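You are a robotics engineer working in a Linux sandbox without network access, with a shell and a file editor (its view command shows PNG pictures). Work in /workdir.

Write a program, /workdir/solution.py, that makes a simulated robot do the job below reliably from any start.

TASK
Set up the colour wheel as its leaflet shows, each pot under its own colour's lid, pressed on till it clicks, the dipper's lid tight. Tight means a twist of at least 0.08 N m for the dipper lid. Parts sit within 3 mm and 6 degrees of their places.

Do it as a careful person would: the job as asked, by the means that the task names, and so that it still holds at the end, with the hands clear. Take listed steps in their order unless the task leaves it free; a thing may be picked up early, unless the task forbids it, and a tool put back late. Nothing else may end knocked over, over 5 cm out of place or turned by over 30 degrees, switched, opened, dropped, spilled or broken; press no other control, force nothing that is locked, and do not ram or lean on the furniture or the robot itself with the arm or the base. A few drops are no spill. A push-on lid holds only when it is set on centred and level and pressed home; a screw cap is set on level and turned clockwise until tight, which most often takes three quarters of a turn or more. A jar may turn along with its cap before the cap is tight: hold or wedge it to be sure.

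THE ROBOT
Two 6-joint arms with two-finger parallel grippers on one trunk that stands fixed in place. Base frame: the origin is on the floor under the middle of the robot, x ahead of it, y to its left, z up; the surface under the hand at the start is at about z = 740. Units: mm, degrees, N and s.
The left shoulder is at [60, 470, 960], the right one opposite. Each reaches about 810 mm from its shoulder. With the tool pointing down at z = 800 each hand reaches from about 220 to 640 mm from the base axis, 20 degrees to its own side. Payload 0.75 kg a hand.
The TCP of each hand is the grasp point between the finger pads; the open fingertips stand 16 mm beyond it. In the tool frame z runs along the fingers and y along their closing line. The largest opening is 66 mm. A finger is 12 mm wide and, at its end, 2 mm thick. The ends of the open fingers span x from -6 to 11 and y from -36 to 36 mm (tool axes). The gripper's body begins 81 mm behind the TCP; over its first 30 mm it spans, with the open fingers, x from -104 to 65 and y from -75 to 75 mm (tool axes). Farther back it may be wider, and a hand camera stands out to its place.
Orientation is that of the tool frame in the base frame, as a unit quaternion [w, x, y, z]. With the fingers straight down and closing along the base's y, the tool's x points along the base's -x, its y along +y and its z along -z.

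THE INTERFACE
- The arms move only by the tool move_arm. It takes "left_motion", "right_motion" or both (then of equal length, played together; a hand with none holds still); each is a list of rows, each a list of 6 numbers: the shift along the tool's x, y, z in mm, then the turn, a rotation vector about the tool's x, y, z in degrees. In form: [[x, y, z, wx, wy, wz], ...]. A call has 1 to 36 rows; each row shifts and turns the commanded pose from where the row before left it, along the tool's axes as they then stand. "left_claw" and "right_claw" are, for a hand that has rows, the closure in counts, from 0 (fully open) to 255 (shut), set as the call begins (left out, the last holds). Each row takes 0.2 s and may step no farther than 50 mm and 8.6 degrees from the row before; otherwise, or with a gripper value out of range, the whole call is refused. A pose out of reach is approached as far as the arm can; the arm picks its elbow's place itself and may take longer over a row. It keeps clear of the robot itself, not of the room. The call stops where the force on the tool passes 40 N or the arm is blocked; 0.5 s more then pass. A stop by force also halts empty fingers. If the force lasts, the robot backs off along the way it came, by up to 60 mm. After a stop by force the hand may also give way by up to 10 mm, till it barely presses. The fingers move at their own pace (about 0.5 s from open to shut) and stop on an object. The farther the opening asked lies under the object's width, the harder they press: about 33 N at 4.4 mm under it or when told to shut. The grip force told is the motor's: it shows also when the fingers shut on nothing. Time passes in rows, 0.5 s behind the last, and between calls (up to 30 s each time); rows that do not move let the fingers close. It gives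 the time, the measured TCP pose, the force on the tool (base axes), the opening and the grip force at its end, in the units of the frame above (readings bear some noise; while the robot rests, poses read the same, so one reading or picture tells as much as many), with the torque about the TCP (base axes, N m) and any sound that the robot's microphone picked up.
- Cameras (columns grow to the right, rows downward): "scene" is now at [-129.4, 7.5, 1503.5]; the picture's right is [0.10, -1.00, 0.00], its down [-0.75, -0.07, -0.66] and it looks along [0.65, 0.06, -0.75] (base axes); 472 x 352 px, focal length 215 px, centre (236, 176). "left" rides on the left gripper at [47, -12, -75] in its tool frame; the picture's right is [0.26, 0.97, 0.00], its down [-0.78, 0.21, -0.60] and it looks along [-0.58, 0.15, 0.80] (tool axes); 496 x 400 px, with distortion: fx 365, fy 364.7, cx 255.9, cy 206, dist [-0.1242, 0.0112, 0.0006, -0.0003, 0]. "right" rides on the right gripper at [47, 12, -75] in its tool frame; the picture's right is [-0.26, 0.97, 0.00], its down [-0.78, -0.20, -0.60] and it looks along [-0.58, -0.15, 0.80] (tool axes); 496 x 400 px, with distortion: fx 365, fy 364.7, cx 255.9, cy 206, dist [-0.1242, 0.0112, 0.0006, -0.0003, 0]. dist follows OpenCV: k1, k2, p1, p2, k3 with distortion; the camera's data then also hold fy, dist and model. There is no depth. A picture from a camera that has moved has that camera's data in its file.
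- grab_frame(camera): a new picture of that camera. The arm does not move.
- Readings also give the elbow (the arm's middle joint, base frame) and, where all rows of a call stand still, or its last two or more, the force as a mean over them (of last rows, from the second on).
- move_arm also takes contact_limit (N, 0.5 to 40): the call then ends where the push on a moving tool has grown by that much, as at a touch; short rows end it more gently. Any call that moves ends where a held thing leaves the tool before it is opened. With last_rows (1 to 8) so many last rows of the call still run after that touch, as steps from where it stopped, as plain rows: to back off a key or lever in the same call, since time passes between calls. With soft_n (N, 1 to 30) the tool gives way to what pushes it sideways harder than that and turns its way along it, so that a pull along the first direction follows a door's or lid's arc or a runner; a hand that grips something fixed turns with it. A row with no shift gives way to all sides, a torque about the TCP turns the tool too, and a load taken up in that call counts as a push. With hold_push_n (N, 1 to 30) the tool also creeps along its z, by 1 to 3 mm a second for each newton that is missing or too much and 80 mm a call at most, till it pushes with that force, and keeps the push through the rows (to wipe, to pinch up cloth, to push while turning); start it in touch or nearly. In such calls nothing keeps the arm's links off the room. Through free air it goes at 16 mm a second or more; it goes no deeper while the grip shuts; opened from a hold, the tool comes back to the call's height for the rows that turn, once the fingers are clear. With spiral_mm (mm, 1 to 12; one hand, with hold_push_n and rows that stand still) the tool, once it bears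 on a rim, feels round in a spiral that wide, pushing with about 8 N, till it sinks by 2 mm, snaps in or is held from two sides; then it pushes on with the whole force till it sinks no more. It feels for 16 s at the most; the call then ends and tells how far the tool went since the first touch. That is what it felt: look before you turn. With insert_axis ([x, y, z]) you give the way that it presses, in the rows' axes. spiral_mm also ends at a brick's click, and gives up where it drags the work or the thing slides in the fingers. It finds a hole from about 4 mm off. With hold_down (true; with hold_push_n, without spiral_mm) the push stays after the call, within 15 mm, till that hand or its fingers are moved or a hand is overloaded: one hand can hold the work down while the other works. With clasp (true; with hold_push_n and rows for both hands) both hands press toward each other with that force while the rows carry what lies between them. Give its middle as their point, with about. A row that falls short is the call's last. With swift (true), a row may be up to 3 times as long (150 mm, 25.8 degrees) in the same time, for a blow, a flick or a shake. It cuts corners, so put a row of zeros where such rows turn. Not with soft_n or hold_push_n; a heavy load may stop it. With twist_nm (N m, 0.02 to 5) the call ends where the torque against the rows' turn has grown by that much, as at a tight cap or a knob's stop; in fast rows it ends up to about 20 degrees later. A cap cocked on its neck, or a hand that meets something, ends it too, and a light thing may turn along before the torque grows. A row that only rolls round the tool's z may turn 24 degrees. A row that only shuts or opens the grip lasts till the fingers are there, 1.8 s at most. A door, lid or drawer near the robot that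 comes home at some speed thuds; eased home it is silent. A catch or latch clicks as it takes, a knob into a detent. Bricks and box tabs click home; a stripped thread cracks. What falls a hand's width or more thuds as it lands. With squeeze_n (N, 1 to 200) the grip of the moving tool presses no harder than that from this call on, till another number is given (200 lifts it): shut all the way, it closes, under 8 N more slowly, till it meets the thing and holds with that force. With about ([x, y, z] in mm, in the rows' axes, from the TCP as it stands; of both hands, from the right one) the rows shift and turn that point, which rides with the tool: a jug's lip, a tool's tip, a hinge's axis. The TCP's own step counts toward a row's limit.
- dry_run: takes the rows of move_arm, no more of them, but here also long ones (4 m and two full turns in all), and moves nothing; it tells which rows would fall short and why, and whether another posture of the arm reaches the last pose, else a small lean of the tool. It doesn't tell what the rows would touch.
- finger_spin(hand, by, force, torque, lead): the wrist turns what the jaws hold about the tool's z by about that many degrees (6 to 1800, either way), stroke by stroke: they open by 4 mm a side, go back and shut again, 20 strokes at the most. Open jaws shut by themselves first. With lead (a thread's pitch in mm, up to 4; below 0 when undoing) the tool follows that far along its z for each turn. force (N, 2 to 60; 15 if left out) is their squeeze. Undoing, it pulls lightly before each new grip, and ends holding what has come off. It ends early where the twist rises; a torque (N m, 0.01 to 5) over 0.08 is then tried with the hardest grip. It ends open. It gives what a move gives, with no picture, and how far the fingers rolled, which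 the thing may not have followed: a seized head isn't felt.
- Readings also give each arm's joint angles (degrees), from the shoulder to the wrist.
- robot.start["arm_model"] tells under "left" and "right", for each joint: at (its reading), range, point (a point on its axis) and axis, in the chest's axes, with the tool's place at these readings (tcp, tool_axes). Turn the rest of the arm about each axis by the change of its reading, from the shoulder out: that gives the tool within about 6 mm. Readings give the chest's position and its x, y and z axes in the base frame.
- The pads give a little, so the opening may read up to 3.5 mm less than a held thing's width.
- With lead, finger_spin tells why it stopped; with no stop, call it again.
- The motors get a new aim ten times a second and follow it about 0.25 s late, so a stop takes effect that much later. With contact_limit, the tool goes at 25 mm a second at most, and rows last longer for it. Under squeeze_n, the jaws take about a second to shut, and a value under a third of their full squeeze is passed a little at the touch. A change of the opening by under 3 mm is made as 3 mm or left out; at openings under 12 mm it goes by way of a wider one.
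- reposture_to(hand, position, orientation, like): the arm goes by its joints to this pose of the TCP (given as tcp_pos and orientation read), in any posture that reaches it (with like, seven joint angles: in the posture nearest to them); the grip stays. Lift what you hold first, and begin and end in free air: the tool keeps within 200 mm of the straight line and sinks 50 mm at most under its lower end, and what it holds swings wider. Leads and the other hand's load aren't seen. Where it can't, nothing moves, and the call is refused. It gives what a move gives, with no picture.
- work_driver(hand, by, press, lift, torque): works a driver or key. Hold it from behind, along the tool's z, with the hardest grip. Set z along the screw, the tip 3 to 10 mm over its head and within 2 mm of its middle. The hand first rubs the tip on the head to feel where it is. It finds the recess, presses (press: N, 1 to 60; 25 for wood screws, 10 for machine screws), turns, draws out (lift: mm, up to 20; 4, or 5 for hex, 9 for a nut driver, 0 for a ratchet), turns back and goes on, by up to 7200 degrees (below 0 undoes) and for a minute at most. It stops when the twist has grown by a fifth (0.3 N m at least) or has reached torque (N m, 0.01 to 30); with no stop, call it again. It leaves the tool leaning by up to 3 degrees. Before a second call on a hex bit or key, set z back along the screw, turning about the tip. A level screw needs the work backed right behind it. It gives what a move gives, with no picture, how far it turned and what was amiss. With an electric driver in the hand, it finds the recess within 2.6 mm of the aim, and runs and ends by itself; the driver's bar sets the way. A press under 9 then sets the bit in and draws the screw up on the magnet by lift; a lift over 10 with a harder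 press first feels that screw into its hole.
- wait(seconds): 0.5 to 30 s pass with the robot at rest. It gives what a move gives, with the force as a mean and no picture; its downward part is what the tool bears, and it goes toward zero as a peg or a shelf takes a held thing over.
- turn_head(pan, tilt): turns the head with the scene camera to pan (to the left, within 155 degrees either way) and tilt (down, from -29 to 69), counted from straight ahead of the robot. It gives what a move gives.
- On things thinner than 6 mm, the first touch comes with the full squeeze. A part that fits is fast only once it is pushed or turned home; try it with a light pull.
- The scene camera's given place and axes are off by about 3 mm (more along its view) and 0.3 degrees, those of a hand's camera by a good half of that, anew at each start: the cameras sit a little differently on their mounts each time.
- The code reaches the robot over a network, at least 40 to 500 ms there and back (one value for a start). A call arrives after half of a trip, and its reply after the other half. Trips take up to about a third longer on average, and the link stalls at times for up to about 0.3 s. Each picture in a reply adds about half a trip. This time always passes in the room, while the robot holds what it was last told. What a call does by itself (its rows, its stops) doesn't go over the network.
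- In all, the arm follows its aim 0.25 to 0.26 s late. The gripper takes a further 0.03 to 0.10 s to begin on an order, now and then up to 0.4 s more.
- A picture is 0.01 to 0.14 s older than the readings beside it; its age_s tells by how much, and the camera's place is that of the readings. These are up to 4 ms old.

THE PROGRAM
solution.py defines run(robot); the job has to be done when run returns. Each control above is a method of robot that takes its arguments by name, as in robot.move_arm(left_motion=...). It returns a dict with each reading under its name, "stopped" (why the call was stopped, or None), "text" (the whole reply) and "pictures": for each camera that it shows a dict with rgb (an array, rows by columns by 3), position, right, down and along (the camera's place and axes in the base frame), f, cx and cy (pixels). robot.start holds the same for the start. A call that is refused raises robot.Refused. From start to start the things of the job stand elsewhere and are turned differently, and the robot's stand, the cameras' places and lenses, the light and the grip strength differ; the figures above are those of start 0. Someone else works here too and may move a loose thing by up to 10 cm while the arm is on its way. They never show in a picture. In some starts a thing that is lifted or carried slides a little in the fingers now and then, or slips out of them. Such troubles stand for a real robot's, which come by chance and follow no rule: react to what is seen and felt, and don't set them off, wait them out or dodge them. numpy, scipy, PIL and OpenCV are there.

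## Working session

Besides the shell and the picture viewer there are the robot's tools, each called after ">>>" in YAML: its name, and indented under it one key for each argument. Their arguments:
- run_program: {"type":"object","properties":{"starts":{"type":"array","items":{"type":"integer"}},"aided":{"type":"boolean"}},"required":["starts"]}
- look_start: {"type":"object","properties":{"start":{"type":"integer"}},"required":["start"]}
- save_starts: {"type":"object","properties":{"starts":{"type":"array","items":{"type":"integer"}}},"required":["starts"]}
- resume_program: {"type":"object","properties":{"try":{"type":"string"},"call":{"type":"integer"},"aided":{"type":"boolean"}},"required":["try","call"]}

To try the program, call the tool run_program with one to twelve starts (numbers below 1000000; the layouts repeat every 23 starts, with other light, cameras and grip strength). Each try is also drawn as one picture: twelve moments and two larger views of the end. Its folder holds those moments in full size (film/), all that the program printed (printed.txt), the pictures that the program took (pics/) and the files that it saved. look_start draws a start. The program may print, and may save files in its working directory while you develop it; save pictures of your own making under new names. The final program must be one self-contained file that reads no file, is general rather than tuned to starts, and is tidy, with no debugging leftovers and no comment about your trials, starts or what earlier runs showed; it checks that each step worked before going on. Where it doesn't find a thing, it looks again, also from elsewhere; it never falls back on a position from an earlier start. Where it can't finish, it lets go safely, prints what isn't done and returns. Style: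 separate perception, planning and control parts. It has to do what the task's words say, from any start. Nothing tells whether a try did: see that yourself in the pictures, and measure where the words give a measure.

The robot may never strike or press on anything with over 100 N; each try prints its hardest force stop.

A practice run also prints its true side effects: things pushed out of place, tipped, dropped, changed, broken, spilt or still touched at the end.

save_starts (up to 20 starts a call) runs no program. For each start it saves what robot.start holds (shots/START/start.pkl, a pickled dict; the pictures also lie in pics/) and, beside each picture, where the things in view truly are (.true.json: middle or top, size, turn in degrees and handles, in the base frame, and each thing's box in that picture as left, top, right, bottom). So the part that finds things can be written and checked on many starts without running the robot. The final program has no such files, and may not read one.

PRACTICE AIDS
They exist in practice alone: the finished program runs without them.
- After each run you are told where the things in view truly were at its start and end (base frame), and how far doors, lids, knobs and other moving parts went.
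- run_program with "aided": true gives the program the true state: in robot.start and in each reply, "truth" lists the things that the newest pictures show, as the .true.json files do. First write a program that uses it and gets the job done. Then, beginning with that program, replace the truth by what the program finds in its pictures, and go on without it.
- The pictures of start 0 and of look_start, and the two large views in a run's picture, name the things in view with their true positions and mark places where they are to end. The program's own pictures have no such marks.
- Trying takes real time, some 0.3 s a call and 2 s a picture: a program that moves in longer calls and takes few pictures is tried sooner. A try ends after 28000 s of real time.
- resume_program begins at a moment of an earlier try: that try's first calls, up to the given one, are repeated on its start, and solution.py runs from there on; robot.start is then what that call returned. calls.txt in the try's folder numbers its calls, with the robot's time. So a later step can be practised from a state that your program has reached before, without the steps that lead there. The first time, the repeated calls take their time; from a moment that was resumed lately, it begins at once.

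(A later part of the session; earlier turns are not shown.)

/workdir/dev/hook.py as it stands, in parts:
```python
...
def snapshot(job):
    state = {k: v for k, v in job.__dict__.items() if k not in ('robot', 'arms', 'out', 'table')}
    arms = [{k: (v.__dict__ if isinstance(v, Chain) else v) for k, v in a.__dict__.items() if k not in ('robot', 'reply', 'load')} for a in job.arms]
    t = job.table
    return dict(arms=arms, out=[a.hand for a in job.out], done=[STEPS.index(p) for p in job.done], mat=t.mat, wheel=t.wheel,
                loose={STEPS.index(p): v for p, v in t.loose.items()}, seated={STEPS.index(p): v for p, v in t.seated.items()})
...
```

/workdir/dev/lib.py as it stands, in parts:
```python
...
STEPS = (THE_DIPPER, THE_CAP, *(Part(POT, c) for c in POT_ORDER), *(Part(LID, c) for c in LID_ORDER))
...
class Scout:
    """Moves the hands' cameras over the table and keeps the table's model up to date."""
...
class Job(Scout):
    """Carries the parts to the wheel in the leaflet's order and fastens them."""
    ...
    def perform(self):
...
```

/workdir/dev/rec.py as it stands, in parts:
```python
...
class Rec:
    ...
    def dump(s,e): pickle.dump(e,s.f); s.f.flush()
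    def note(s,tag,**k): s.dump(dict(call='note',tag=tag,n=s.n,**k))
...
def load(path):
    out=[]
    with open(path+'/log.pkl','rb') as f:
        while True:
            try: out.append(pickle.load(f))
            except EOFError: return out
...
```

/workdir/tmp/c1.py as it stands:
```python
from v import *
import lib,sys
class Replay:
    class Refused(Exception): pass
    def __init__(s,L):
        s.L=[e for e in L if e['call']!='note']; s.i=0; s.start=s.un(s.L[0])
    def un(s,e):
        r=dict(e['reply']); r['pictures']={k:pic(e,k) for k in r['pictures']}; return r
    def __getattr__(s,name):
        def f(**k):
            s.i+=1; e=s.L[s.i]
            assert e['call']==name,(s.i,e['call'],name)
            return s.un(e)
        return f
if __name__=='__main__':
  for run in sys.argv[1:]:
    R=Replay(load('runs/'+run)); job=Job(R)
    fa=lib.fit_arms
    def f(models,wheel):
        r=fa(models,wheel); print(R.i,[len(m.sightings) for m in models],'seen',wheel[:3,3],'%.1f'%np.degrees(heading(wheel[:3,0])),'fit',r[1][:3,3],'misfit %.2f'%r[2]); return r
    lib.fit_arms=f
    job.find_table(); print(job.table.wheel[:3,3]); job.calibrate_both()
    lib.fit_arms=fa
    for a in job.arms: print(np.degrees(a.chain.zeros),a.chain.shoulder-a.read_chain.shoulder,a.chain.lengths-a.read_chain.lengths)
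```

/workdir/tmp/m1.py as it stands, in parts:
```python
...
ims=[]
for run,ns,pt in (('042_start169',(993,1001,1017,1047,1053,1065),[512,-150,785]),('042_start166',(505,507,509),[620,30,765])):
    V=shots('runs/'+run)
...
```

```bash
cd /workdir && cat >> dev/hook.py <<'E'

_examine = Scout.examine
def _saved_examine(self, part, point, views):
    self.robot.note('examine', part=STEPS.index(part), point=point, count=len(views), state=snapshot(self)); return _examine(self, part, point, views)
Scout.examine = _saved_examine
E
cat > tmp/x1.py <<'E'
from c1 import *
import pickle,copy
cases=[]
for run,last in (('042_start166',520),('042_start169',1130),('042_start167',2000),('042_start170',2000)):
    R=Replay(load('runs/'+run)); job=Job(R); ex=Scout.examine
    def examine(self,part,point,views):
        if R.i>last: raise SystemExit
        t=self.table
        cases.append(dict(run=run,n=R.i,part=STEPS.index(part),point=point,views=views,mat=t.mat,wheel=t.wheel,loose={STEPS.index(p):v for p,v in t.loose.items()},seated={STEPS.index(p):v for p,v in t.seated.items()}))
        return ex(self,part,point,views)
    Scout.examine=examine
    try: job.perform()
    except BaseException as e: print(run,R.i,repr(e)[:60])
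    Scout.examine=ex
for c in cases:
    for v in c['views']: v.image=v.image.astype(np.uint8); v.open=v.open.astype(np.uint8)
    print(c['run'],c['n'],STEPS[c['part']],c['point'])
pickle.dump(cases,open('tmp/cases042.pkl','wb'))
E
timeout 570 python3 tmp/x1.py; python3 tmp/sum.py -b 042_start167 042_start170 042_start169 | cut -c1-330
```

```text
042_start166 509 Stuck('no hand can take the green lid to its place')
042_start169 1131 SystemExit()
042_start166 115 dipper [516.37   8.01 781.38]
042_start166 495 green lid [564.65  56.66 774.  ]
042_start166 501 green lid [564.99  56.3  791.25]
042_start166 509 green lid [612.87  31.89 785.5 ]
042_start169 141 dipper [506.1  -94.07 780.63]
042_start169 147 dipper [508.59 -96.49 782.37]
042_start169 178 dipper [505.05 -94.9  780.77]
042_start169 198 dipper lid [518.02 -97.26 775.  ]
042_start169 204 dipper lid [505.55 -95.35 808.99]
042_start169 214 dipper lid [603.9   38.59 776.  ]
042_start169 226 dipper lid [557.15  68.16 776.  ]
042_start169 238 dipper lid [482.38  54.97 776.  ]
042_start169 248 dipper lid [ 520.01 -124.39  793.  ]
042_start169 683 purple pot [360.71  51.47 754.73]
042_start169 703 purple pot [364.23  54.31 754.59]
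042_start169 722 purple pot [368.25  60.39 754.61]
042_start169 789 green lid [ 497.23 -243.    757.26]
042_start169 844 teal lid [ 310.25 -189.32  745.08]
042_start169 997 red lid [ 512.4  -158.36  774.  ]
042_start169 1003 red lid [ 503.57 -163.39  791.07]
042_start169 1017 red lid [ 503.37 -161.63  786.36]
042_start169 1025 red lid [ 503.57 -163.39  791.07]
042_start169 1039 red lid [ 503.63 -161.26  787.08]
042_start169 1047 red lid [ 503.57 -163.39  791.07]
042_start169 1055 red lid [ 517.18 -133.79  785.5 ]
042_start169 1065 red lid [ 517.86 -139.36  785.18]
042_start169 1071 red lid [ 503.57 -163.39  791.07]
042_start169 1081 red lid [ 518.37 -138.69  785.14]
042_start169 1089 red lid [ 507.2  -160.83  785.5 ]
042_start169 1095 red lid [ 417.77 -124.33  785.5 ]
042_start169 1103 red lid [454.15 -18.38 785.5 ]
042_start169 1109 red lid [ 682.21 -268.57  768.5 ]
042_start169 1119 red lid [489.32 106.48 768.5 ]
042_start167 147 dipper [ 509.44 -139.    780.18]
042_start167 316 orange pot [ 556.53 -189.61  775.92]
042_start167 322 orange pot [ 556.58 -189.05  775.36]
042_start167 488 blue pot [394.92 223.44 768.94]
042_start167 496 blue pot [449.79 171.27 768.94]
042_start167 801 yellow lid [ 348.08 -438.59  756.5 ]
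042_start167 809 yellow lid [ 641.06 -614.06  756.5 ]
042_start167 817 yellow lid [ 664.04 -616.24  756.5 ]
042_start167 824 yellow lid [ 683.22 -587.46  756.5 ]
042_start167 832 yellow lid [ 604.44 -555.67  756.5 ]
042_start167 838 yellow lid [ 623.89 -419.67  768.5 ]
042_start167 845 yellow lid [ 647.55 -565.49  756.5 ]
042_start167 852 yellow lid [ 669.13 -570.41  756.5 ]
042_start167 861 yellow lid [ 690.24 -575.18  756.5 ]
042_start167 867 yellow lid [ 710.1  -420.85  768.5 ]
042_start167 873 yellow lid [ 712.45 -557.18  756.5 ]
042_start167 881 yellow lid [ 712.77 -568.03  756.5 ]
042_start167 889 yellow lid [ 367.6  -408.44  756.5 ]
042_start167 895 yellow lid [ 297.   -483.85  756.5 ]
042_start167 902 yellow lid [ 539.23 -561.54  756.5 ]
042_start167 908 yellow lid [ 557.42 -564.76  756.5 ]
042_start167 914 yellow lid [ 301.3  -395.89  756.5 ]
042_start170 134 dipper [368.84   5.96 763.  ]
042_start170 142 dipper [ 376.84 -108.04  763.  ]
042_start170 160 dipper [516.28 -41.1  792.  ]
042_start170 168 dipper [532.28  36.9  792.  ]
042_start170 211 dipper [519.92 -35.48 780.55]
042_start170 460 yellow pot [567.64 300.73 767.  ]
042_start170 534 green pot [569.43 300.03 767.  ]
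042_start170 626 blue pot [569.53 260.57 767.  ]
042_start167 80 dipper: P(4.0,L,8,via) low 0.58 P(0.0,R,8) low 1.74 FIND_WHEEL 
285 orange pot: P(0.9,R,22) low 1.95 FIND_WHEEL INSPECT-NO P(0.1,R,8) low 1.70 
342 yellow pot: P(4.0,L,8,via) low -0.36 P(0.0,R,16) low 0.65 
475 blue pot: P(4.1,L,8,via) PICK-NO P(4.1,L,8,via) low -0.22 P(0.1,R,16) low -0.38 
793 yellow lid: P(1.4,R,16) low 2.19  
042_start170 94 dipper: P(4.3,L,0,via) low 1.16 LOCATE_FOOT-NO LOCATE_FOOT-NO P(0.5,R,22) low 8.24 FIND_WHEEL 
434 yellow pot: P(11.3,L,-105,via) low 0.97 P(17.7,L,55,via) low 0.74 P(5.0,R,31) low -0.27 
936 yellow lid: P(5.7,R,31) low 2.10  
042_start169 80 dipper: P(4.1,L,16,via) low -1.36 P(0.0,R,16) low 2.65 FIND_WHEEL INSPECT-NO P(0.0,R,16) low 6.86 FIND_WHEEL 
179 dipper lid: P(0.0,R,8) SLIP P(8.7,R,40,via) low -0.44 P(0.3,R,22) low 3.23 WIG 2.04 sF sF sF sF sF sT 
495 yellow pot: P(4.4,L,8,via) low -1.66 P(0.4,R,22) low 3.04 
596 teal pot: P(3.4,L,27) CHECK_SEAT-NO FIND_WHEEL low 0.85 
661 purple pot: P(12.9,R,-46,via) PICK-NO P(12.9,R,-46,via) PICK-NO P(13.0,R,-46,via) PICK-NO P(12.9,R,-46,via) low -0.48 P(0.0,R,0) low -0.79 
769 green lid: P(1.1,R,22) PICK-NO P(1.1,R,22) low 1.76   
824 teal lid: P(1.1,R,16) PICK-NO P(1.2,R,16) low 1.90   
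982 red lid: P(0.0,R,8) SLIP P(0.0,R,8) PICK-NO P(0.0,R,8) PICK-NO P(37.4,R,140,via) PICK-NO
```

```bash
cd /workdir && awk '$1>=793 && $1<=803' runs/042_start167/trace.txt | cut -c1-150 | head; awk '$1>=908 && $1<=920' runs/042_start167/trace.txt | cut -c1-150 | head -8;  awk '$1>=305 && $1<=323' runs/042_start167/trace.txt | cut -c1-150 | head -20; awk '($1>=661 && $1<=730)||($1>=769&&$1<=795)||($1>=824&&$1<=850)' runs/042_start169/trace.txt | grep -v "carry\|locate\|plan" | cut -c1-130
```

```text
 793   < press = True
 793  < install = None
 793  > install yellow lid
 793   > carry yellow lid
 795    < recognise yellow lid [ 431.2 -481.5  761.9]<0.0@-94 = None
 795    traces 4
 801    < find_pose yellow lid [ 348.1 -438.6  756.5] = None
 908    < find_pose yellow lid [ 557.4 -564.8  756.5] = None
 914    < find_pose yellow lid [ 301.3 -395.9  756.5] = [ 298.8 -397.3  749.5]<2.2@-8
 914    < locate yellow lid = None
 914    plan yellow lid [ 298.6 -397.3  750. ]<0.0@-8 Move(1.4 R lean 16 goal None)
 917    < recognise yellow lid [ 298.6 -397.3  750. ]<0.0@-8 = [ 298.7 -398.   749.8]<0.0@112
 920    < settle R [ 298.9 -398.3  760.4]<164.0@112 [ 3.2  0.  16.5] = [ 0.3 -0.4  0.4]
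 307     < let_go R pot = None
 307    < seat = True
 307   < carry = R
 308   wheel True [-0.2  0.  -0.2] 0.9
 308   < recognise orange pot [ 557.  -188.1  791.1]<0.1@-90 [3.  3.  3.  0.1 0.1 0. ] = [ 557.  -191.5  792.8]<6.5@-75
 310   wheel True [0.1 1.  0.4] -0.6
 310   < find_wheel R = [ 508.6 -139.4  769.5]<0.0@-14
 316   < find_pose orange pot [ 556.5 -189.6  775.9] = [ 556.9 -191.3  792.2]<7.6@-81
 316   < locate orange pot = None
 316   < inspect R orange pot = False
 316   > carry orange pot
 322    < find_pose orange pot [ 556.6 -189.   775.4] = [ 556.5 -191.4  793. ]<7.8@-76
 322    < locate orange pot = None
 322    plan orange pot [ 556.5 -191.4  793. ]<7.8@-76 Move(0.1 R lean 8 goal None)
 661   wheel True [ 0.1 -0.   0.4] 0.0
 661   < recognise blue pot [458.2 -46.  790.8]<0.1@45 [3.  3.  3.  0.1 0.1 0. ] = [458.  -45.8 791.2]<0.4@-18
 661   < inspect L blue pot = True
 661  < install = None
 661  > install purple pot
 663    < recognise purple pot [350.4  52.5 755. ]<90.0@-180 = [350.   53.  754.9]<90.0@180
 668    < recognise purple pot [350.   53.  754.9]<90.0@180 = [343.7  51.3 754.7]<90.0@-180
 671    < settle R [345.8  51.4 763.9]<136.0@0 [ 3.2  0.  16.5] = [-0.9  0.4  0.1]
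 675    < let_go R pot = None
 675    < pick R purple pot [-9.2  0.  -2. ]<134.0@-0 = False
 683    < find_pose purple pot [360.7  51.5 754.7] = [353.4  55.5 754.5]<91.0@-178
 688    < recognise purple pot [353.4  55.5 754.7]<90.0@-178 = [347.3  53.  754.6]<90.0@-176
 691    < settle R [349.3  53.2 763.8]<136.0@4 [ 3.2  0.  16.5] = [ 0.  -0.2 -0.8]
 695    < let_go R pot = None
 695    < pick R purple pot [-9.2  0.  -2. ]<134.0@-0 = False
 703    < find_pose purple pot [364.2  54.3 754.6] = [356.6  60.6 755. ]<91.1@-173
 708    < recognise purple pot [356.6  60.6 754.7]<90.0@-173 = [351.4  58.  754.6]<90.0@-172
 710    < settle R [353.4  58.3 763.8]<136.0@8 [ 3.2  0.  16.5] = [-0.7  0.3 -0.6]
 714    < let_go R pot = None
 714    < pick R purple pot [-9.2  0.  -2. ]<134.0@-0 = False
 722    < find_pose purple pot [368.3  60.4 754.6] = [357.2  65.9 754.5]<91.1@-171
 727    < recognise purple pot [357.2  65.9 754.7]<90.0@-171 = [351.1  62.9 754.5]<90.1@-170
 769   wheel True [-0.3  0.2  0.1] 0.2
 769   < recognise purple pot [437.2 -93.9 790.7]<0.2@177 [3.  3.  3.  0.1 0.1 0. ] = [436.9 -94.  791.2]<0.5@-130
 769   < inspect R purple pot = True
 769  < install = None
 769  > install green lid
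 771    < recognise green lid [ 496.5 -243.9  762. ]<0.0@149 = [ 498.3 -242.6  762. ]<0.0@149
 774    < recognise green lid [ 498.3 -242.6  762. ]<0.0@149 = [ 497.2 -243.   762.3]<0.1@172
 778    < settle R [ 495.4 -243.   772.8]<157.9@-0 [ 3.2  0.  16.5] = [ 0.9 -0.1 -0.5]
 782    < let_go R lid = None
 782    < pick R green lid [-1.8 -0.  10.6]<158.0@0 = False
 789    < find_pose green lid [ 497.2 -243.   757.3] = [ 501.3 -241.7  762.5]<1.8@-176
 792    < recognise green lid [ 501.5 -241.7  762. ]<0.0@-176 = [ 499.9 -243.1  762.3]<0.1@-135
 795    < settle R [ 498.8 -244.6  772.9]<157.9@54 [ 3.2  0.  16.5] = [ 0.3 -0.6 -0.3]
 824   < press = True
 824  < install = None
 824  > install teal lid
 826    < recognise teal lid [ 309.1 -186.   750. ]<0.0@-87 = [ 310.4 -185.5  750. ]<0.0@-68
 829    < recognise teal lid [ 310.4 -185.5  750. ]<0.0@-68 = [ 310.2 -189.3  750.1]<0.0@-89
 833    < settle R [ 310.3 -189.7  760.6]<164.0@100 [ 3.2  0.  16.5] = [ 0.5 -0.1  0.1]
 837    < let_go R lid = None
 837    < pick R teal lid [ 0.1 -0.4 10.5]<164.0@100 = False
 844    < find_pose teal lid [ 310.2 -189.3  745.1] = [ 289.3 -187.2  749.5]<1.4@-151
 847    < recognise teal lid [ 289.4 -187.2  750. ]<0.0@29 = [ 289.7 -190.1  750.1]<0.0@-85
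 848    < settle R [ 289.8 -190.5  760.7]<164.0@109 [ 3.2  0.  16.5] = [ 0.3 -0.7  0.2]
 849    < pick R teal lid [ 0.1  0.4 10.5]<164.0@-100 = True
 849    > seat R
```

```bash
cd /workdir && wc -l src/*.py && cat src/e_arm.py
```

```text
   272 src/a_head.py
   397 src/b_view.py
   352 src/c_parts.py
   136 src/c_tumbled.py
   477 src/d_plan.py
   210 src/e_arm.py
   217 src/f_job.py
   335 src/g_work.py
  2396 total


# ======================================================================================
# Control: one arm
# ======================================================================================

SAG = rad([0.0, 0.5, 0.0, 0.0, 0.0, 0.0])
SPARE = rad([5.0, 0.7, 5.0, 5.0, 5.0, 5.0])
STIFFNESS = 1000 * np.array([60.0, 240.0, 250.0, 25.0, 110.0, 10.0])
MOST_ERROR = np.r_[[4.0] * 3, [rad(0.8)] * 3]


def read_pose(reply, hand):
    w, x, y, z = reply[hand + "_orientation"]
    return frame(Rotation.from_quat([x, y, z, w]).as_matrix(), reply[hand + "_tcp_pos"])


def claw_for(opening):
    return int(np.clip(round(np.interp(opening, (0, 14, 56.2, FULL_OPENING), (255, 200, 40, 0))), 0, 255))


class Slipped(Exception):
    """The load has left the fingers."""


class Arm:
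    """Moves an arm to true poses.  Its joints stick and lag, so the aim of each is led past
    its goal by an amount that is learnt on the way."""

    def __init__(self, robot, hand):
        self.robot, self.hand = robot, hand
        self.side = 1 if hand == "left" else -1
        self._read_model(robot.start)
        self.chain = self.read_chain
        picture = robot.start["pictures"][hand]
        self.mount = inverse(read_pose(robot.start, hand)) @ camera_pose(picture)
        self.heard = ""
        self.load, self.held = None, np.eye(4)  # the part in the hand, and its pose in the tool's frame
        self._take(robot.start)
        self.command = self.read_chain.pose(self.angles)
        self.bias = np.zeros(6)
        self.play = rad([0.28, 0.75, 0.35, 0.15, 0.2, 0.28])

    def _read_model(self, start):
        model = start["arm_model"][self.hand]
        chest = frame(np.array(start.get("chest axes", np.eye(3)), float).T, start.get("chest position", (0, 0, 960)))
        self.joints = [j for j, (low, high) in enumerate(model["range"]) if high > low]
        points = apply(chest, model["point"])[self.joints]
        tool = chest @ frame(nearest_rotation(np.array(model["tool_axes"]).T), model["tcp"])
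        corners = np.array([points[1], points[2], points[4], tool[:3, 3]])
        self.read_chain = Chain(points[1], np.linalg.norm(np.diff(corners, axis=0), axis=1))
        angles = self.read_chain.solve(tool)
        axes = np.array(model["axis"])[self.joints] @ chest[:3, :3].T
        self.senses = np.sign((self.read_chain.links(angles)[0] * axes).sum(1))
        self.origins = angles - self.senses * rad(model["at"])[self.joints]
        self.limits = np.sort(self.origins[:, None] + self.senses[:, None] * rad(model["range"])[self.joints], 1)

    def _take(self, reply):
        """Takes over a reply's readings; the tool's pose refines the coarse joint angles."""
        self.reply = reply
        self.heard += str(reply.get("heard", ""))
        self.opening = reply[self.hand + "_gripper_width"]
        angles = self.origins + self.senses * rad(reply[self.hand + "_joint angles"])[self.joints]
        weights = np.r_[[1 / 0.12] * 3, [1 / rad(0.05)] * 3]
        slopes = self.read_chain.jacobian(angles) * weights[:, None]
        error = step_between(self.read_chain.pose(angles), read_pose(reply, self.hand)) * weights
        self.angles = angles + np.linalg.solve(slopes.T @ slopes + np.eye(6) / rad(0.04) ** 2, slopes.T @ error)

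    @property
    def pose(self):
        return self.chain.pose(self.angles)

    def overreach(self, pose, bend=rad(16)):
        """How far a pose takes the worst joint past what is good for it: the elbow and the wrist
        should stay bent, and no joint should be at its end."""
        angles, (low, high) = self.chain.solve(pose), self.limits.T
        return max(bend - angles[2], rad(9) - angles[4], abs(angles[3]) - rad(130),
                   (np.maximum(low - angles, angles - high) + SPARE).max())

    def reaches(self, pose, bend=rad(16)):
        return bool(self.overreach(pose, bend) < 0)

    def load_shape(self):
        """A list of the load's points in the tool's frame; empty without a load."""
        return [apply(self.held, part_shape(self.load.kind))] if self.load else []

    def shape(self):
        """Points over the hand and its load, in the tool's frame."""
        return np.vstack([hand_shape(FULL_OPENING)[0], *self.load_shape()])

    def picture(self):
        return self.robot.grab_frame(camera=self.hand)["pictures"][self.hand]

    def view(self, picture=None):
        """A new view from the hand's camera, with the fingers marked as covering it."""
        view = View(picture or self.picture(), self.pose @ self.mount)
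        view.hide_fingers(self.pose, self.opening)
        return view

    def within_range(self, command):
        """A command with no joint past its end, where the robot would drop a part of it untold."""
        low, high = self.limits.T
        return self.read_chain.pose(np.clip(self.read_chain.solve(command), low + rad(0.1), high - rad(0.1)))

    def send(self, commands, rest=0, opening=None, **options):
        """Plays a list of commanded poses, one row each, then rests for some rows.  False if
        the arm was stopped or fell short."""
        poses = [self.command]
        for goal in map(self.within_range, commands):
            start, step = poses[-1], step_between(poses[-1], goal)
            count = int(max(np.linalg.norm(step[:3]) / 48, np.linalg.norm(step[3:]) / rad(8.3))) + 1
            poses += [nudged(start, step * (k + 1) / count) for k in range(count)]
        poses += [poses[-1]] * rest
        if opening is not None:
            options[self.hand + "_claw"] = claw_for(opening)
        for first in range(0, len(poses) - 1, 36):
            part = poses[first:first + 37]
            steps = [inverse(a) @ b for a, b in zip(part, part[1:])]
            rows = [np.r_[s[:3, 3], np.degrees(turn_of(s[:3, :3]))].round(4).tolist() for s in steps]
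            self._take(self.robot.move_arm(**{self.hand + "_motion": rows}, **options))
            reached = self.read_chain.pose(self.angles)
            short = "out of reach" in self.reply["text"] and np.linalg.norm((reached - part[-1])[:3, 3]) > 20
            halted = self.reply["stopped"] or short
            self.command = reached if halted else part[-1]
            if self.load and self.opening < self.load.kind.width - 4:
                raise Slipped()
            if halted:
                return False
        return True

    def command_for(self, angles, way):
        """The command that brings the joints to these angles, each coming that way (-1, 0, 1)."""
        return nudged(self.read_chain.pose(angles + way * self.play - SAG), self.bias)

    def levers(self, angles, point):
        """How a point of the tool moves with each joint."""
        slopes = self.chain.jacobian(angles)
        return slopes[:3] + np.cross(slopes[3:].T, self.chain.pose(angles)[:3, :3] @ point).T

    def pushing(self, angles, point, force, way=np.zeros(6)):
        """The command with which a point of the tool, held up at these angles, pushes down with
        a force.  The shoulder is on its way down; the other joints come the given way."""
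        give = self.levers(angles, point).T @ (-force * UP) / STIFFNESS
        return self.command_for(angles + give, np.where(np.arange(6) == 1, 1.0, way))

    def grip(self, opening, squeeze=200.0):
        self.send([], rest=4, opening=opening, squeeze_n=squeeze)

    def relax(self):
        """Eases the push off whatever the hand bears on, without lifting the hand."""
        step = step_between(self.command, self.pushing(self.angles, TIP, 0.0))
        self.send([nudged(self.command, share * step) for share in (0.35, 0.7, 1.0)])

    def bearing(self):
        """The rotation about the upright whose x points from the shoulder to the tool."""
        return turn_z(heading(self.pose[:3, 3] - self.chain.shoulder))

    def lead(self, path):
        """Commands that draw the sticking joints along a list of joint angles, and the way in
        which each joint goes last."""
        commands, at, way = [], self.angles, np.zeros(6)
        for angles in path:
            moves = np.abs(angles - at) > rad(0.03)
            way = np.where(moves, np.sign(angles - at), way)
            at = np.where(moves, angles, at)
            commands.append(self.command_for(at, way))
        return commands, way

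    def trace(self, goals, speed):
        """Joint angles, a row apart, along straight lines through the goals at `speed` mm/s."""
        path, start = [], self.pose
        for goal in goals:
            step = step_between(start, goal)
            length = max(np.linalg.norm(step[:3]), 250 * np.linalg.norm(step[3:]))
            count = int(length / (0.2 * speed)) + 1
            shares = np.arange(1, count + 1) / count
            if goal is goals[-1] and length / count > 5:
                shares = np.r_[shares[:-1], 1 - np.array([0.45, 0.15, 0.0]) / count]
            path += [self.chain.solve(nudged(start, step * share)) for share in shares]
            start = goal
        return path

    def follow(self, path, learn=True, **options):
        commands, way = self.lead(path)
        done = self.send(commands, **options)
        if done and learn and np.allclose(self.command, commands[-1], atol=0.01):
            error = step_between(self.pose, self.chain.pose(path[-1]))
            self.bias = self.bias + 0.3 * np.clip(error, -MOST_ERROR, MOST_ERROR)
            levers = self.chain.jacobian(self.angles)[:3, :2]
            self.play[:2] += 0.15 * way[:2] * np.clip(error[:3] @ levers / (levers ** 2).sum(0), -0.006, 0.006)
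        return done

    def move(self, *goals, speed=150.0, **options):
        """Moves through the goals in free air."""
        return self.follow(self.trace(goals, speed), **options)

    def settle(self, goal, point=np.zeros(3), level=0.7, height=1.5, tries=6, learn=True):
        """Homes in on a goal till a point of the tool is within the bounds.  Gives what is left."""
        for attempt in range(tries + 1):
            error = apply(goal, point) - apply(self.pose, point)
            if attempt == tries or (np.hypot(*error[:2]) < level and abs(error[2]) < height):
                return error
            levers = self.levers(self.angles, point)
            joints = [0, 1, 4]
            change = np.zeros(6)
            change[joints] = np.linalg.solve(levers[:, joints], error)
            if np.abs(step_between(self.chain.pose(self.angles + change), goal)[3:]).max() < rad(1.0):
                self.follow([self.angles + change], learn)
            else:
                self.move(goal, speed=40.0, learn=learn)
```

```bash
cd /workdir && cat src/g_work.py
```

```text
# ======================================================================================
# The job: setting up the wheel
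# ======================================================================================

ATTEMPTS = 12
LAID_DOUBT, SEATED_DOUBT = doubt_of(3, 3, 4, 0.01), doubt_of(3, 0.5, 1.5, 0.01)
RESTING_DROPS = (0.5, 3.0)
MOST_TURN = rad(36)
# A load that meets the far edge of its seat jams there, while the near edge leads it in; so it is aimed
# a little short, and feels its way back first.  Steps are away from the shoulder, sideways and up.
SEATING_AIM = np.array([-0.9, 0.0, 0.0])
FEELING_STEPS = np.array([[-1.5, 0, 0], [-1, 1.5, 0], [-1, -1.5, 0], [-2.5, 0, 0], [0.8, 1.5, 0], [0.8, -1.5, 0]])
PRESS_FORCES = (10.0, 17.0, 24.0, 30.0)
SCREW_PUSH, SCREW_SQUEEZE, SCREW_TWIST = 5.0, 22.0, 0.2


class Job(Scout):
    """Carries the parts to the wheel in the leaflet's order and fastens them."""

    def __init__(self, robot):
        super().__init__(robot)
        self.done = []

    def perform(self):
        self.find_table()
        self.calibrate_both()
        self.survey()
        self.fetch_wheel()
        for part in STEPS * 3:
            if shut_in(self.arms, self.table, part):
                self.carry(part, direct=False)
        for part in STEPS:
            self.install(part)

    def install(self, part):
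        for _ in range(ATTEMPTS):
            self.fetch_wheel()
            arm = self.carry(part)
            if arm and self.inspect(arm, part) and self.fasten(arm, part):
                self.done.append(part)
                return
        raise Stuck(f"the {part} would not go into its place")

    def fetch_wheel(self):
        """Draws the wheel nearer if some of its wells are out of reach, after clearing its way."""
        for _ in range(6):
            if seats_in_reach(self.arms, self.table.wheel, rad(36)) or not (drag := plan_drag(self.arms, self.table)):
                return
            if drag.blockers:
                self.carry(drag.blockers[0], direct=False)
            else:
                self.drag_wheel(drag.arm, drag.tool, drag.shift)
                self.find_wheel(drag.arm)

    def drag_wheel(self, arm, tool, shift):
        """Sets the shut fingers into a well and draws the wheel along, making up for what the arm lags."""
        table, wheel = self.table, self.table.wheel
        if not (self.travel(arm, backed(tool, STANDOFF), 0.0) and self.update_wheel(arm, arm.view(), wheel)):
            return
        tool = table.wheel @ inverse(wheel) @ tool
        arm.move(shifted(tool, 25 * UP), shifted(tool, 12 * UP), speed=60.0)
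        arm.settle(shifted(tool, 12 * UP), TIP, level=2.0)
        lag = np.zeros(3)
        for goal in (shifted(tool, share * shift) for share in (0.0, 0.5, 0.8, 1.0, 1.0)):
            if not arm.move(shifted(goal, lag), speed=25.0, learn=False):
                break
            lag = np.clip(lag + 0.8 * (goal[:3, 3] - arm.pose[:3, 3]) * [1, 1, 0], -30, 30)
        table.wheel = shifted(table.wheel, (arm.pose[:3, 3] - tool[:3, 3]) * [1, 1, 0] - WELL_SLACK * unit(shift))
        arm.move(shifted(arm.pose, -5 * unit(shift)), shifted(arm.pose, 30 * UP - 8 * unit(shift)), speed=40.0)

    def carry(self, part, direct=True):
        """Makes one move with a loose part.  Gives the arm if that has left it in its seat."""
        table = self.table
        self.locate(part)
        move = plan_move(self.arms, table, part, direct)
        if move.arm is None:
            if direct:
                self.make_room(part)
            return None
        try:
            if self.pick(move.arm, part, move.grasp):
                if move.goal is None and self.seat(move.arm):
                    return move.arm
                self.set_down(move.arm, move.goal)
        except Slipped:
            middle = middle_of(part.kind, move.arm.pose @ move.arm.held)
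            table.loose[part] = upright(np.r_[middle[:2], table.floor(middle) + part.kind.height])
            move.arm.load = None
            self.unsure.add(part)
        return None

    def make_room(self, part):
        other = blocker_of(self.arms, self.table, part)
        if other is None:
            raise Stuck(f"no hand can take the {part} to its place")
        self.carry(other, direct=False)

    def pick(self, arm, part, grasp):
        """Takes hold of a loose part.  False if it is not where it was, or not in the grip."""
        table, kind, tool = self.table, part.kind, self.table.loose[part] @ grasp
        if not self.travel(arm, backed(tool, STANDOFF), opening_for(table, part, tool)):
            return False
        self.unsure.add(part)
        if (pose := recognise(arm.view(), part, table.loose[part])) is None:
            return False
        table.loose[part], tool = pose, pose @ grasp
        if not arm.move(backed(tool, 15), tool, speed=60.0):
            return False
        if np.linalg.norm(arm.settle(tool, TIP, level=1.2, tries=3)) < 7:
            arm.grip(0.0)
        if abs(arm.opening - kind.width) > 3:
            self.let_go(arm, kind)
            return False
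        self.unsure.remove(part)
        arm.heard = ""
        arm.load, arm.held = part, inverse(arm.pose) @ table.loose.pop(part)
        arm.held[1, 3] = 0.0
        return True

    def let_go(self, arm, kind):
        arm.load = None
        arm.relax()
        arm.grip(kind.opening)
        arm.move(backed(arm.pose, STANDOFF), speed=70.0)

    def hover(self, arm, tool):
        """Brings the load above its place of release and sees how it sits in the fingers.  Gives the view."""
        for _ in range(3):
            if self.travel(arm, hovering(tool)):
                break
        return self.view_load(arm)

    def view_load(self, arm):
        view = arm.view()
        if (seen := recognise_held(view, arm.load, arm.pose, arm.pose @ arm.held)) is not None:
            arm.held = inverse(arm.pose) @ seen
        return view

    def lower(self, arm, tool, entry=None):
        """Lowers the load straight down.  If it enters something `entry` mm above the end, the aim is
        set right just before and just after that.  Gives how far short of the end it stays."""
        foot = apply(arm.held, -arm.load.kind.height * UP)
        above = shifted(tool, ((entry or 4.0) + 2.5) * UP)
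        arm.move(shifted(tool, (HOVER - 5) * UP), above, speed=60.0)
        arm.settle(above, foot, level=0.9 if entry else 2.0)
        if entry:
            inside = shifted(tool, (entry - 1.5) * UP)
            arm.move(inside, speed=20.0, learn=False)
            arm.settle(inside, foot, level=0.6, height=2.5, tries=3, learn=False)
        arm.move(tool, speed=20.0, learn=False)
        return arm.pose[2, 3] - tool[2, 3]

    def set_down(self, arm, goal=None):
        """Stands the load on the given spot or on another free one; failing that, lays it down as it is."""
        table, part = self.table, arm.load
        for spot in [goal] * (goal is not None) + table.free_spots(part):
            if (tool := plan_release(arm, table, spot, RESTING_DROPS)) is None:
                continue
            self.hover(arm, tool)
            if (tool := plan_release(arm, table, spot, RESTING_DROPS, MOST_TURN)) is not None:
                self.lower(arm, tool)
                break
        else:
            if (tool := plan_riddance(arm, table)) is None or not self.travel(arm, tool):
                raise Stuck(f"there is no place to put the {part} down")
            spot = levelled(arm.pose @ arm.held, MAT_Z + part.kind.height)
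        if tilt_of(arm.pose @ arm.held) > rad(10):
            self.unsure.add(part)
        table.loose[part] = frame(spot[:3, :3], np.r_[(arm.pose @ arm.held)[:2, 3], spot[2, 3]])
        self.let_go(arm, part.kind)

    def seat(self, arm):
        """Lays the load into its seat and lets go of it.  False if it is still in the hand."""
        table, part, base = self.table, arm.load, base_of(arm.load)
        depth = part.kind.height - {LID: LID_LAID, CAP: CAP_LAID}[part.kind] if base else WELL_DEPTH
        drops = (-1.0,) if base else (1.0, 3.5, MOST_DROP)
        wheel_sure = False
        for _ in range(4):
            if (tool := plan_release(arm, table, table.seat(part), drops)) is None:
                break
            if not self.check_seat(arm, self.hover(arm, tool)) and not wheel_sure:
                self.find_wheel(arm)
                wheel_sure = True
                continue
            seat, wheel_sure = table.seat(part), False
            if (tool := plan_release(arm, table, seat, drops, MOST_TURN)) is None:
                continue
            if self.insert(arm, tool, depth - ((tool @ arm.held)[2, 3] - seat[2, 3])):
                table.seated[part] = inverse(table.wheel) @ seat
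                self.let_go(arm, part.kind)
                return True
        return False

    def insert(self, arm, tool, way_in):
        """Lowers the load into its seat.  True if it is upright and far enough in to slide home when let go."""
        kind, height = arm.load.kind, (tool @ arm.held)[2, 3]
        if kind is CAP:
            self.lower(arm, tool, way_in)
            self.wiggle(arm, tool, np.vstack([ring(2.0, 6)[0], ring(2.0, 6)[0][:1]]))
            return True
        tool = shifted(tool, arm.bearing() @ SEATING_AIM)
        caught = 0.6 * way_in if kind is LID else way_in - 1.2
        if self.lower(arm, tool, way_in) < (caught if kind is DIPPER else 0.6 * way_in):
            return True
        self.wiggle(arm, tool, FEELING_STEPS @ arm.bearing().T)
        self.view_load(arm)
        pose = arm.pose @ arm.held
        return pose[2, 3] - height < caught and tilt_of(pose) < rad(4.5)

    def check_seat(self, arm, view):
        """Brings the wheel, and the part that a lid is to close, up to date from a close view."""
        table, base = self.table, base_of(arm.load)
        found = self.update_wheel(arm, view, table.wheel, (12, 6, 3, 2))
        view = view.without([apply(arm.pose, points) for points in arm.load_shape()])
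        if base and (seen := recognise(view, base, table.wheel @ table.seated[base], SEATED_DOUBT)) is not None:
            table.seated[base] = inverse(table.wheel) @ seen
            return True
        return found

    def wiggle(self, arm, tool, steps):
        """Feels for the way in, bearing down lightly, with a load that has landed on an edge."""
        start = arm.pose[2, 3]
        lightly = shifted(tool, max(0.0, start - 5.5 - tool[2, 3]) * UP)
        for step in steps:
            arm.follow([arm.chain.solve(shifted(lightly, step))], learn=False)
            if arm.pose[2, 3] < start - 2.5:
                break
        arm.move(tool, speed=20.0, learn=False)

    def inspect(self, arm, part):
        """Whether a part that has just been let go sits well in its seat; if not, it counts as loose.
        Where the first look leaves a doubt, as it does with the shiny dipper, the wheel and the part
        are sought afresh."""
        table, view, post = self.table, arm.view(), arm.pose
        self.update_wheel(arm, view, table.wheel)
        seat = table.seat(part)
        pose = recognise(view, part, seat, LAID_DOUBT)
        if pose is not None and sits(pose, seat) and part is not THE_DIPPER:
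            guess = frame(seat[:3, :3], np.r_[pose[:2, 3], seat[2, 3]])
            pose = fit_part(view, part.kind, guess, 2.0, SEATED_DOUBT).pose
        else:
            self.find_wheel(arm)
            self.unseat(part, table.seat(part) if pose is None else pose)
            self.locate(part)
            if not (sits(table.loose[part], table.seat(part)) and self.travel(arm, post)):
                return False
            pose = levelled(table.loose.pop(part), seat[2, 3])
        table.seated[part] = inverse(table.wheel) @ pose
        return True

    def unseat(self, part, pose):
        del self.table.seated[part]
        self.table.loose[part] = pose

    def fasten(self, arm, part):
        fast = self.press(arm, part) if part.kind is LID else self.screw() if part.kind is CAP else True
        if not fast:
            self.unseat(part, self.table.wheel @ self.table.seated[part])
        return fast

    def press(self, arm, part):
        """Presses on a lid's middle with the shut fingers' lower corner till it snaps."""
        top, rotation = (self.table.wheel @ self.table.seated[part])[:3, 3], arm.pose[:3, :3]
        corner = TIP + np.clip(-25 * rotation[2, 0], -5, 5) * np.array([1.0, 0.0, 0.0])
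        tool = frame(rotation, top - rotation @ corner)
        if "snap" not in arm.heard:
            arm.grip(0.0)
            arm.move(shifted(tool, 12 * UP), shifted(tool, 3 * UP), speed=50.0)
            arm.settle(shifted(tool, 3 * UP), corner)
            arm.move(shifted(tool, -2 * UP), speed=15.0, learn=False)
            angles = arm.angles
            for force in PRESS_FORCES:
                ramp = [arm.pushing(angles, corner, force - less) for less in (4, 2, 0)]
                if not arm.send(ramp) or "snap" in arm.heard:
                    break
            arm.move(shifted(arm.pose, 12 * UP), backed(tool, STANDOFF - 8), speed=60.0, learn=False)
        return "snap" in arm.heard

    def screw(self):
        """Turns the dipper's lid clockwise, stroke by stroke, till it resists and sits low and level."""
        table = self.table
        for _ in range(5):
            cap = table.wheel @ table.seated[THE_CAP]
            arm, tools = plan_strokes(self.arms, table, cap)
            if arm is None or not self.travel(arm, backed(tools[0], STANDOFF)):
                return False
            arm.move(backed(tools[0], 15), speed=60.0)
            tight = any(self.stroke(arm, [shifted(tool, -0.7 * count * UP) for tool in tools]) for count in range(3))
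            arm.move(backed(arm.pose, STANDOFF), speed=70.0)
            view = arm.view()
            self.update_wheel(arm, view, table.wheel)
            cap = recognise(view, THE_CAP, cap, doubt_of(2, 3, 3, 0.01))
            if cap is None or tilt_of(cap) > rad(5):
                return False
            table.seated[THE_CAP] = inverse(table.wheel) @ cap
            if tight and table.seated[THE_CAP][2, 3] < DIPPER.height - WELL_DEPTH + CAP_HOME + 1.8:
                return True
        return False

    def stroke(self, arm, tools):
        """Goes back round the lid with open jaws, grips it and turns it.  True if it resists."""
        nearest = int(np.argmin([np.linalg.norm(step_between(arm.pose, tool)[3:]) for tool in tools]))
        arm.move(*tools[nearest::-3], tools[0], speed=150.0)
        arm.settle(tools[0], TIP, level=1.2, height=1.0, tries=3)
        arm.grip(0.0, SCREW_SQUEEZE)
        path = [arm.chain.solve(tool) for tool in tools]
        commands = [arm.pushing(angles, TIP, SCREW_PUSH, np.sign(angles - before) * [1, 0, 0, 1, 0, 1])
                    for before, angles in zip(path, path[1:])]
        arm.send(commands, twist_nm=SCREW_TWIST)
        tight = "torque grew" in str(arm.reply["stopped"]) and abs(arm.opening - CAP.width) < 3
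        arm.relax()
        arm.grip(FULL_OPENING)
        return tight

    def finish(self):
        """Puts down whatever a hand still holds, and takes the hands out of the way."""
        for arm in self.arms:
            if arm.load:
                with suppress(Stuck, Slipped):
                    self.set_down(arm)
                arm.load = None
            self.park(arm)


def run(robot):
    job = Job(robot)
    try:
        job.perform()
    except (Stuck, robot.Refused) as trouble:
        print(f"Stopped: {trouble}.")
        print("Not done:", ", ".join(str(part) for part in STEPS if part not in job.done))
    finally:
        job.finish()
```

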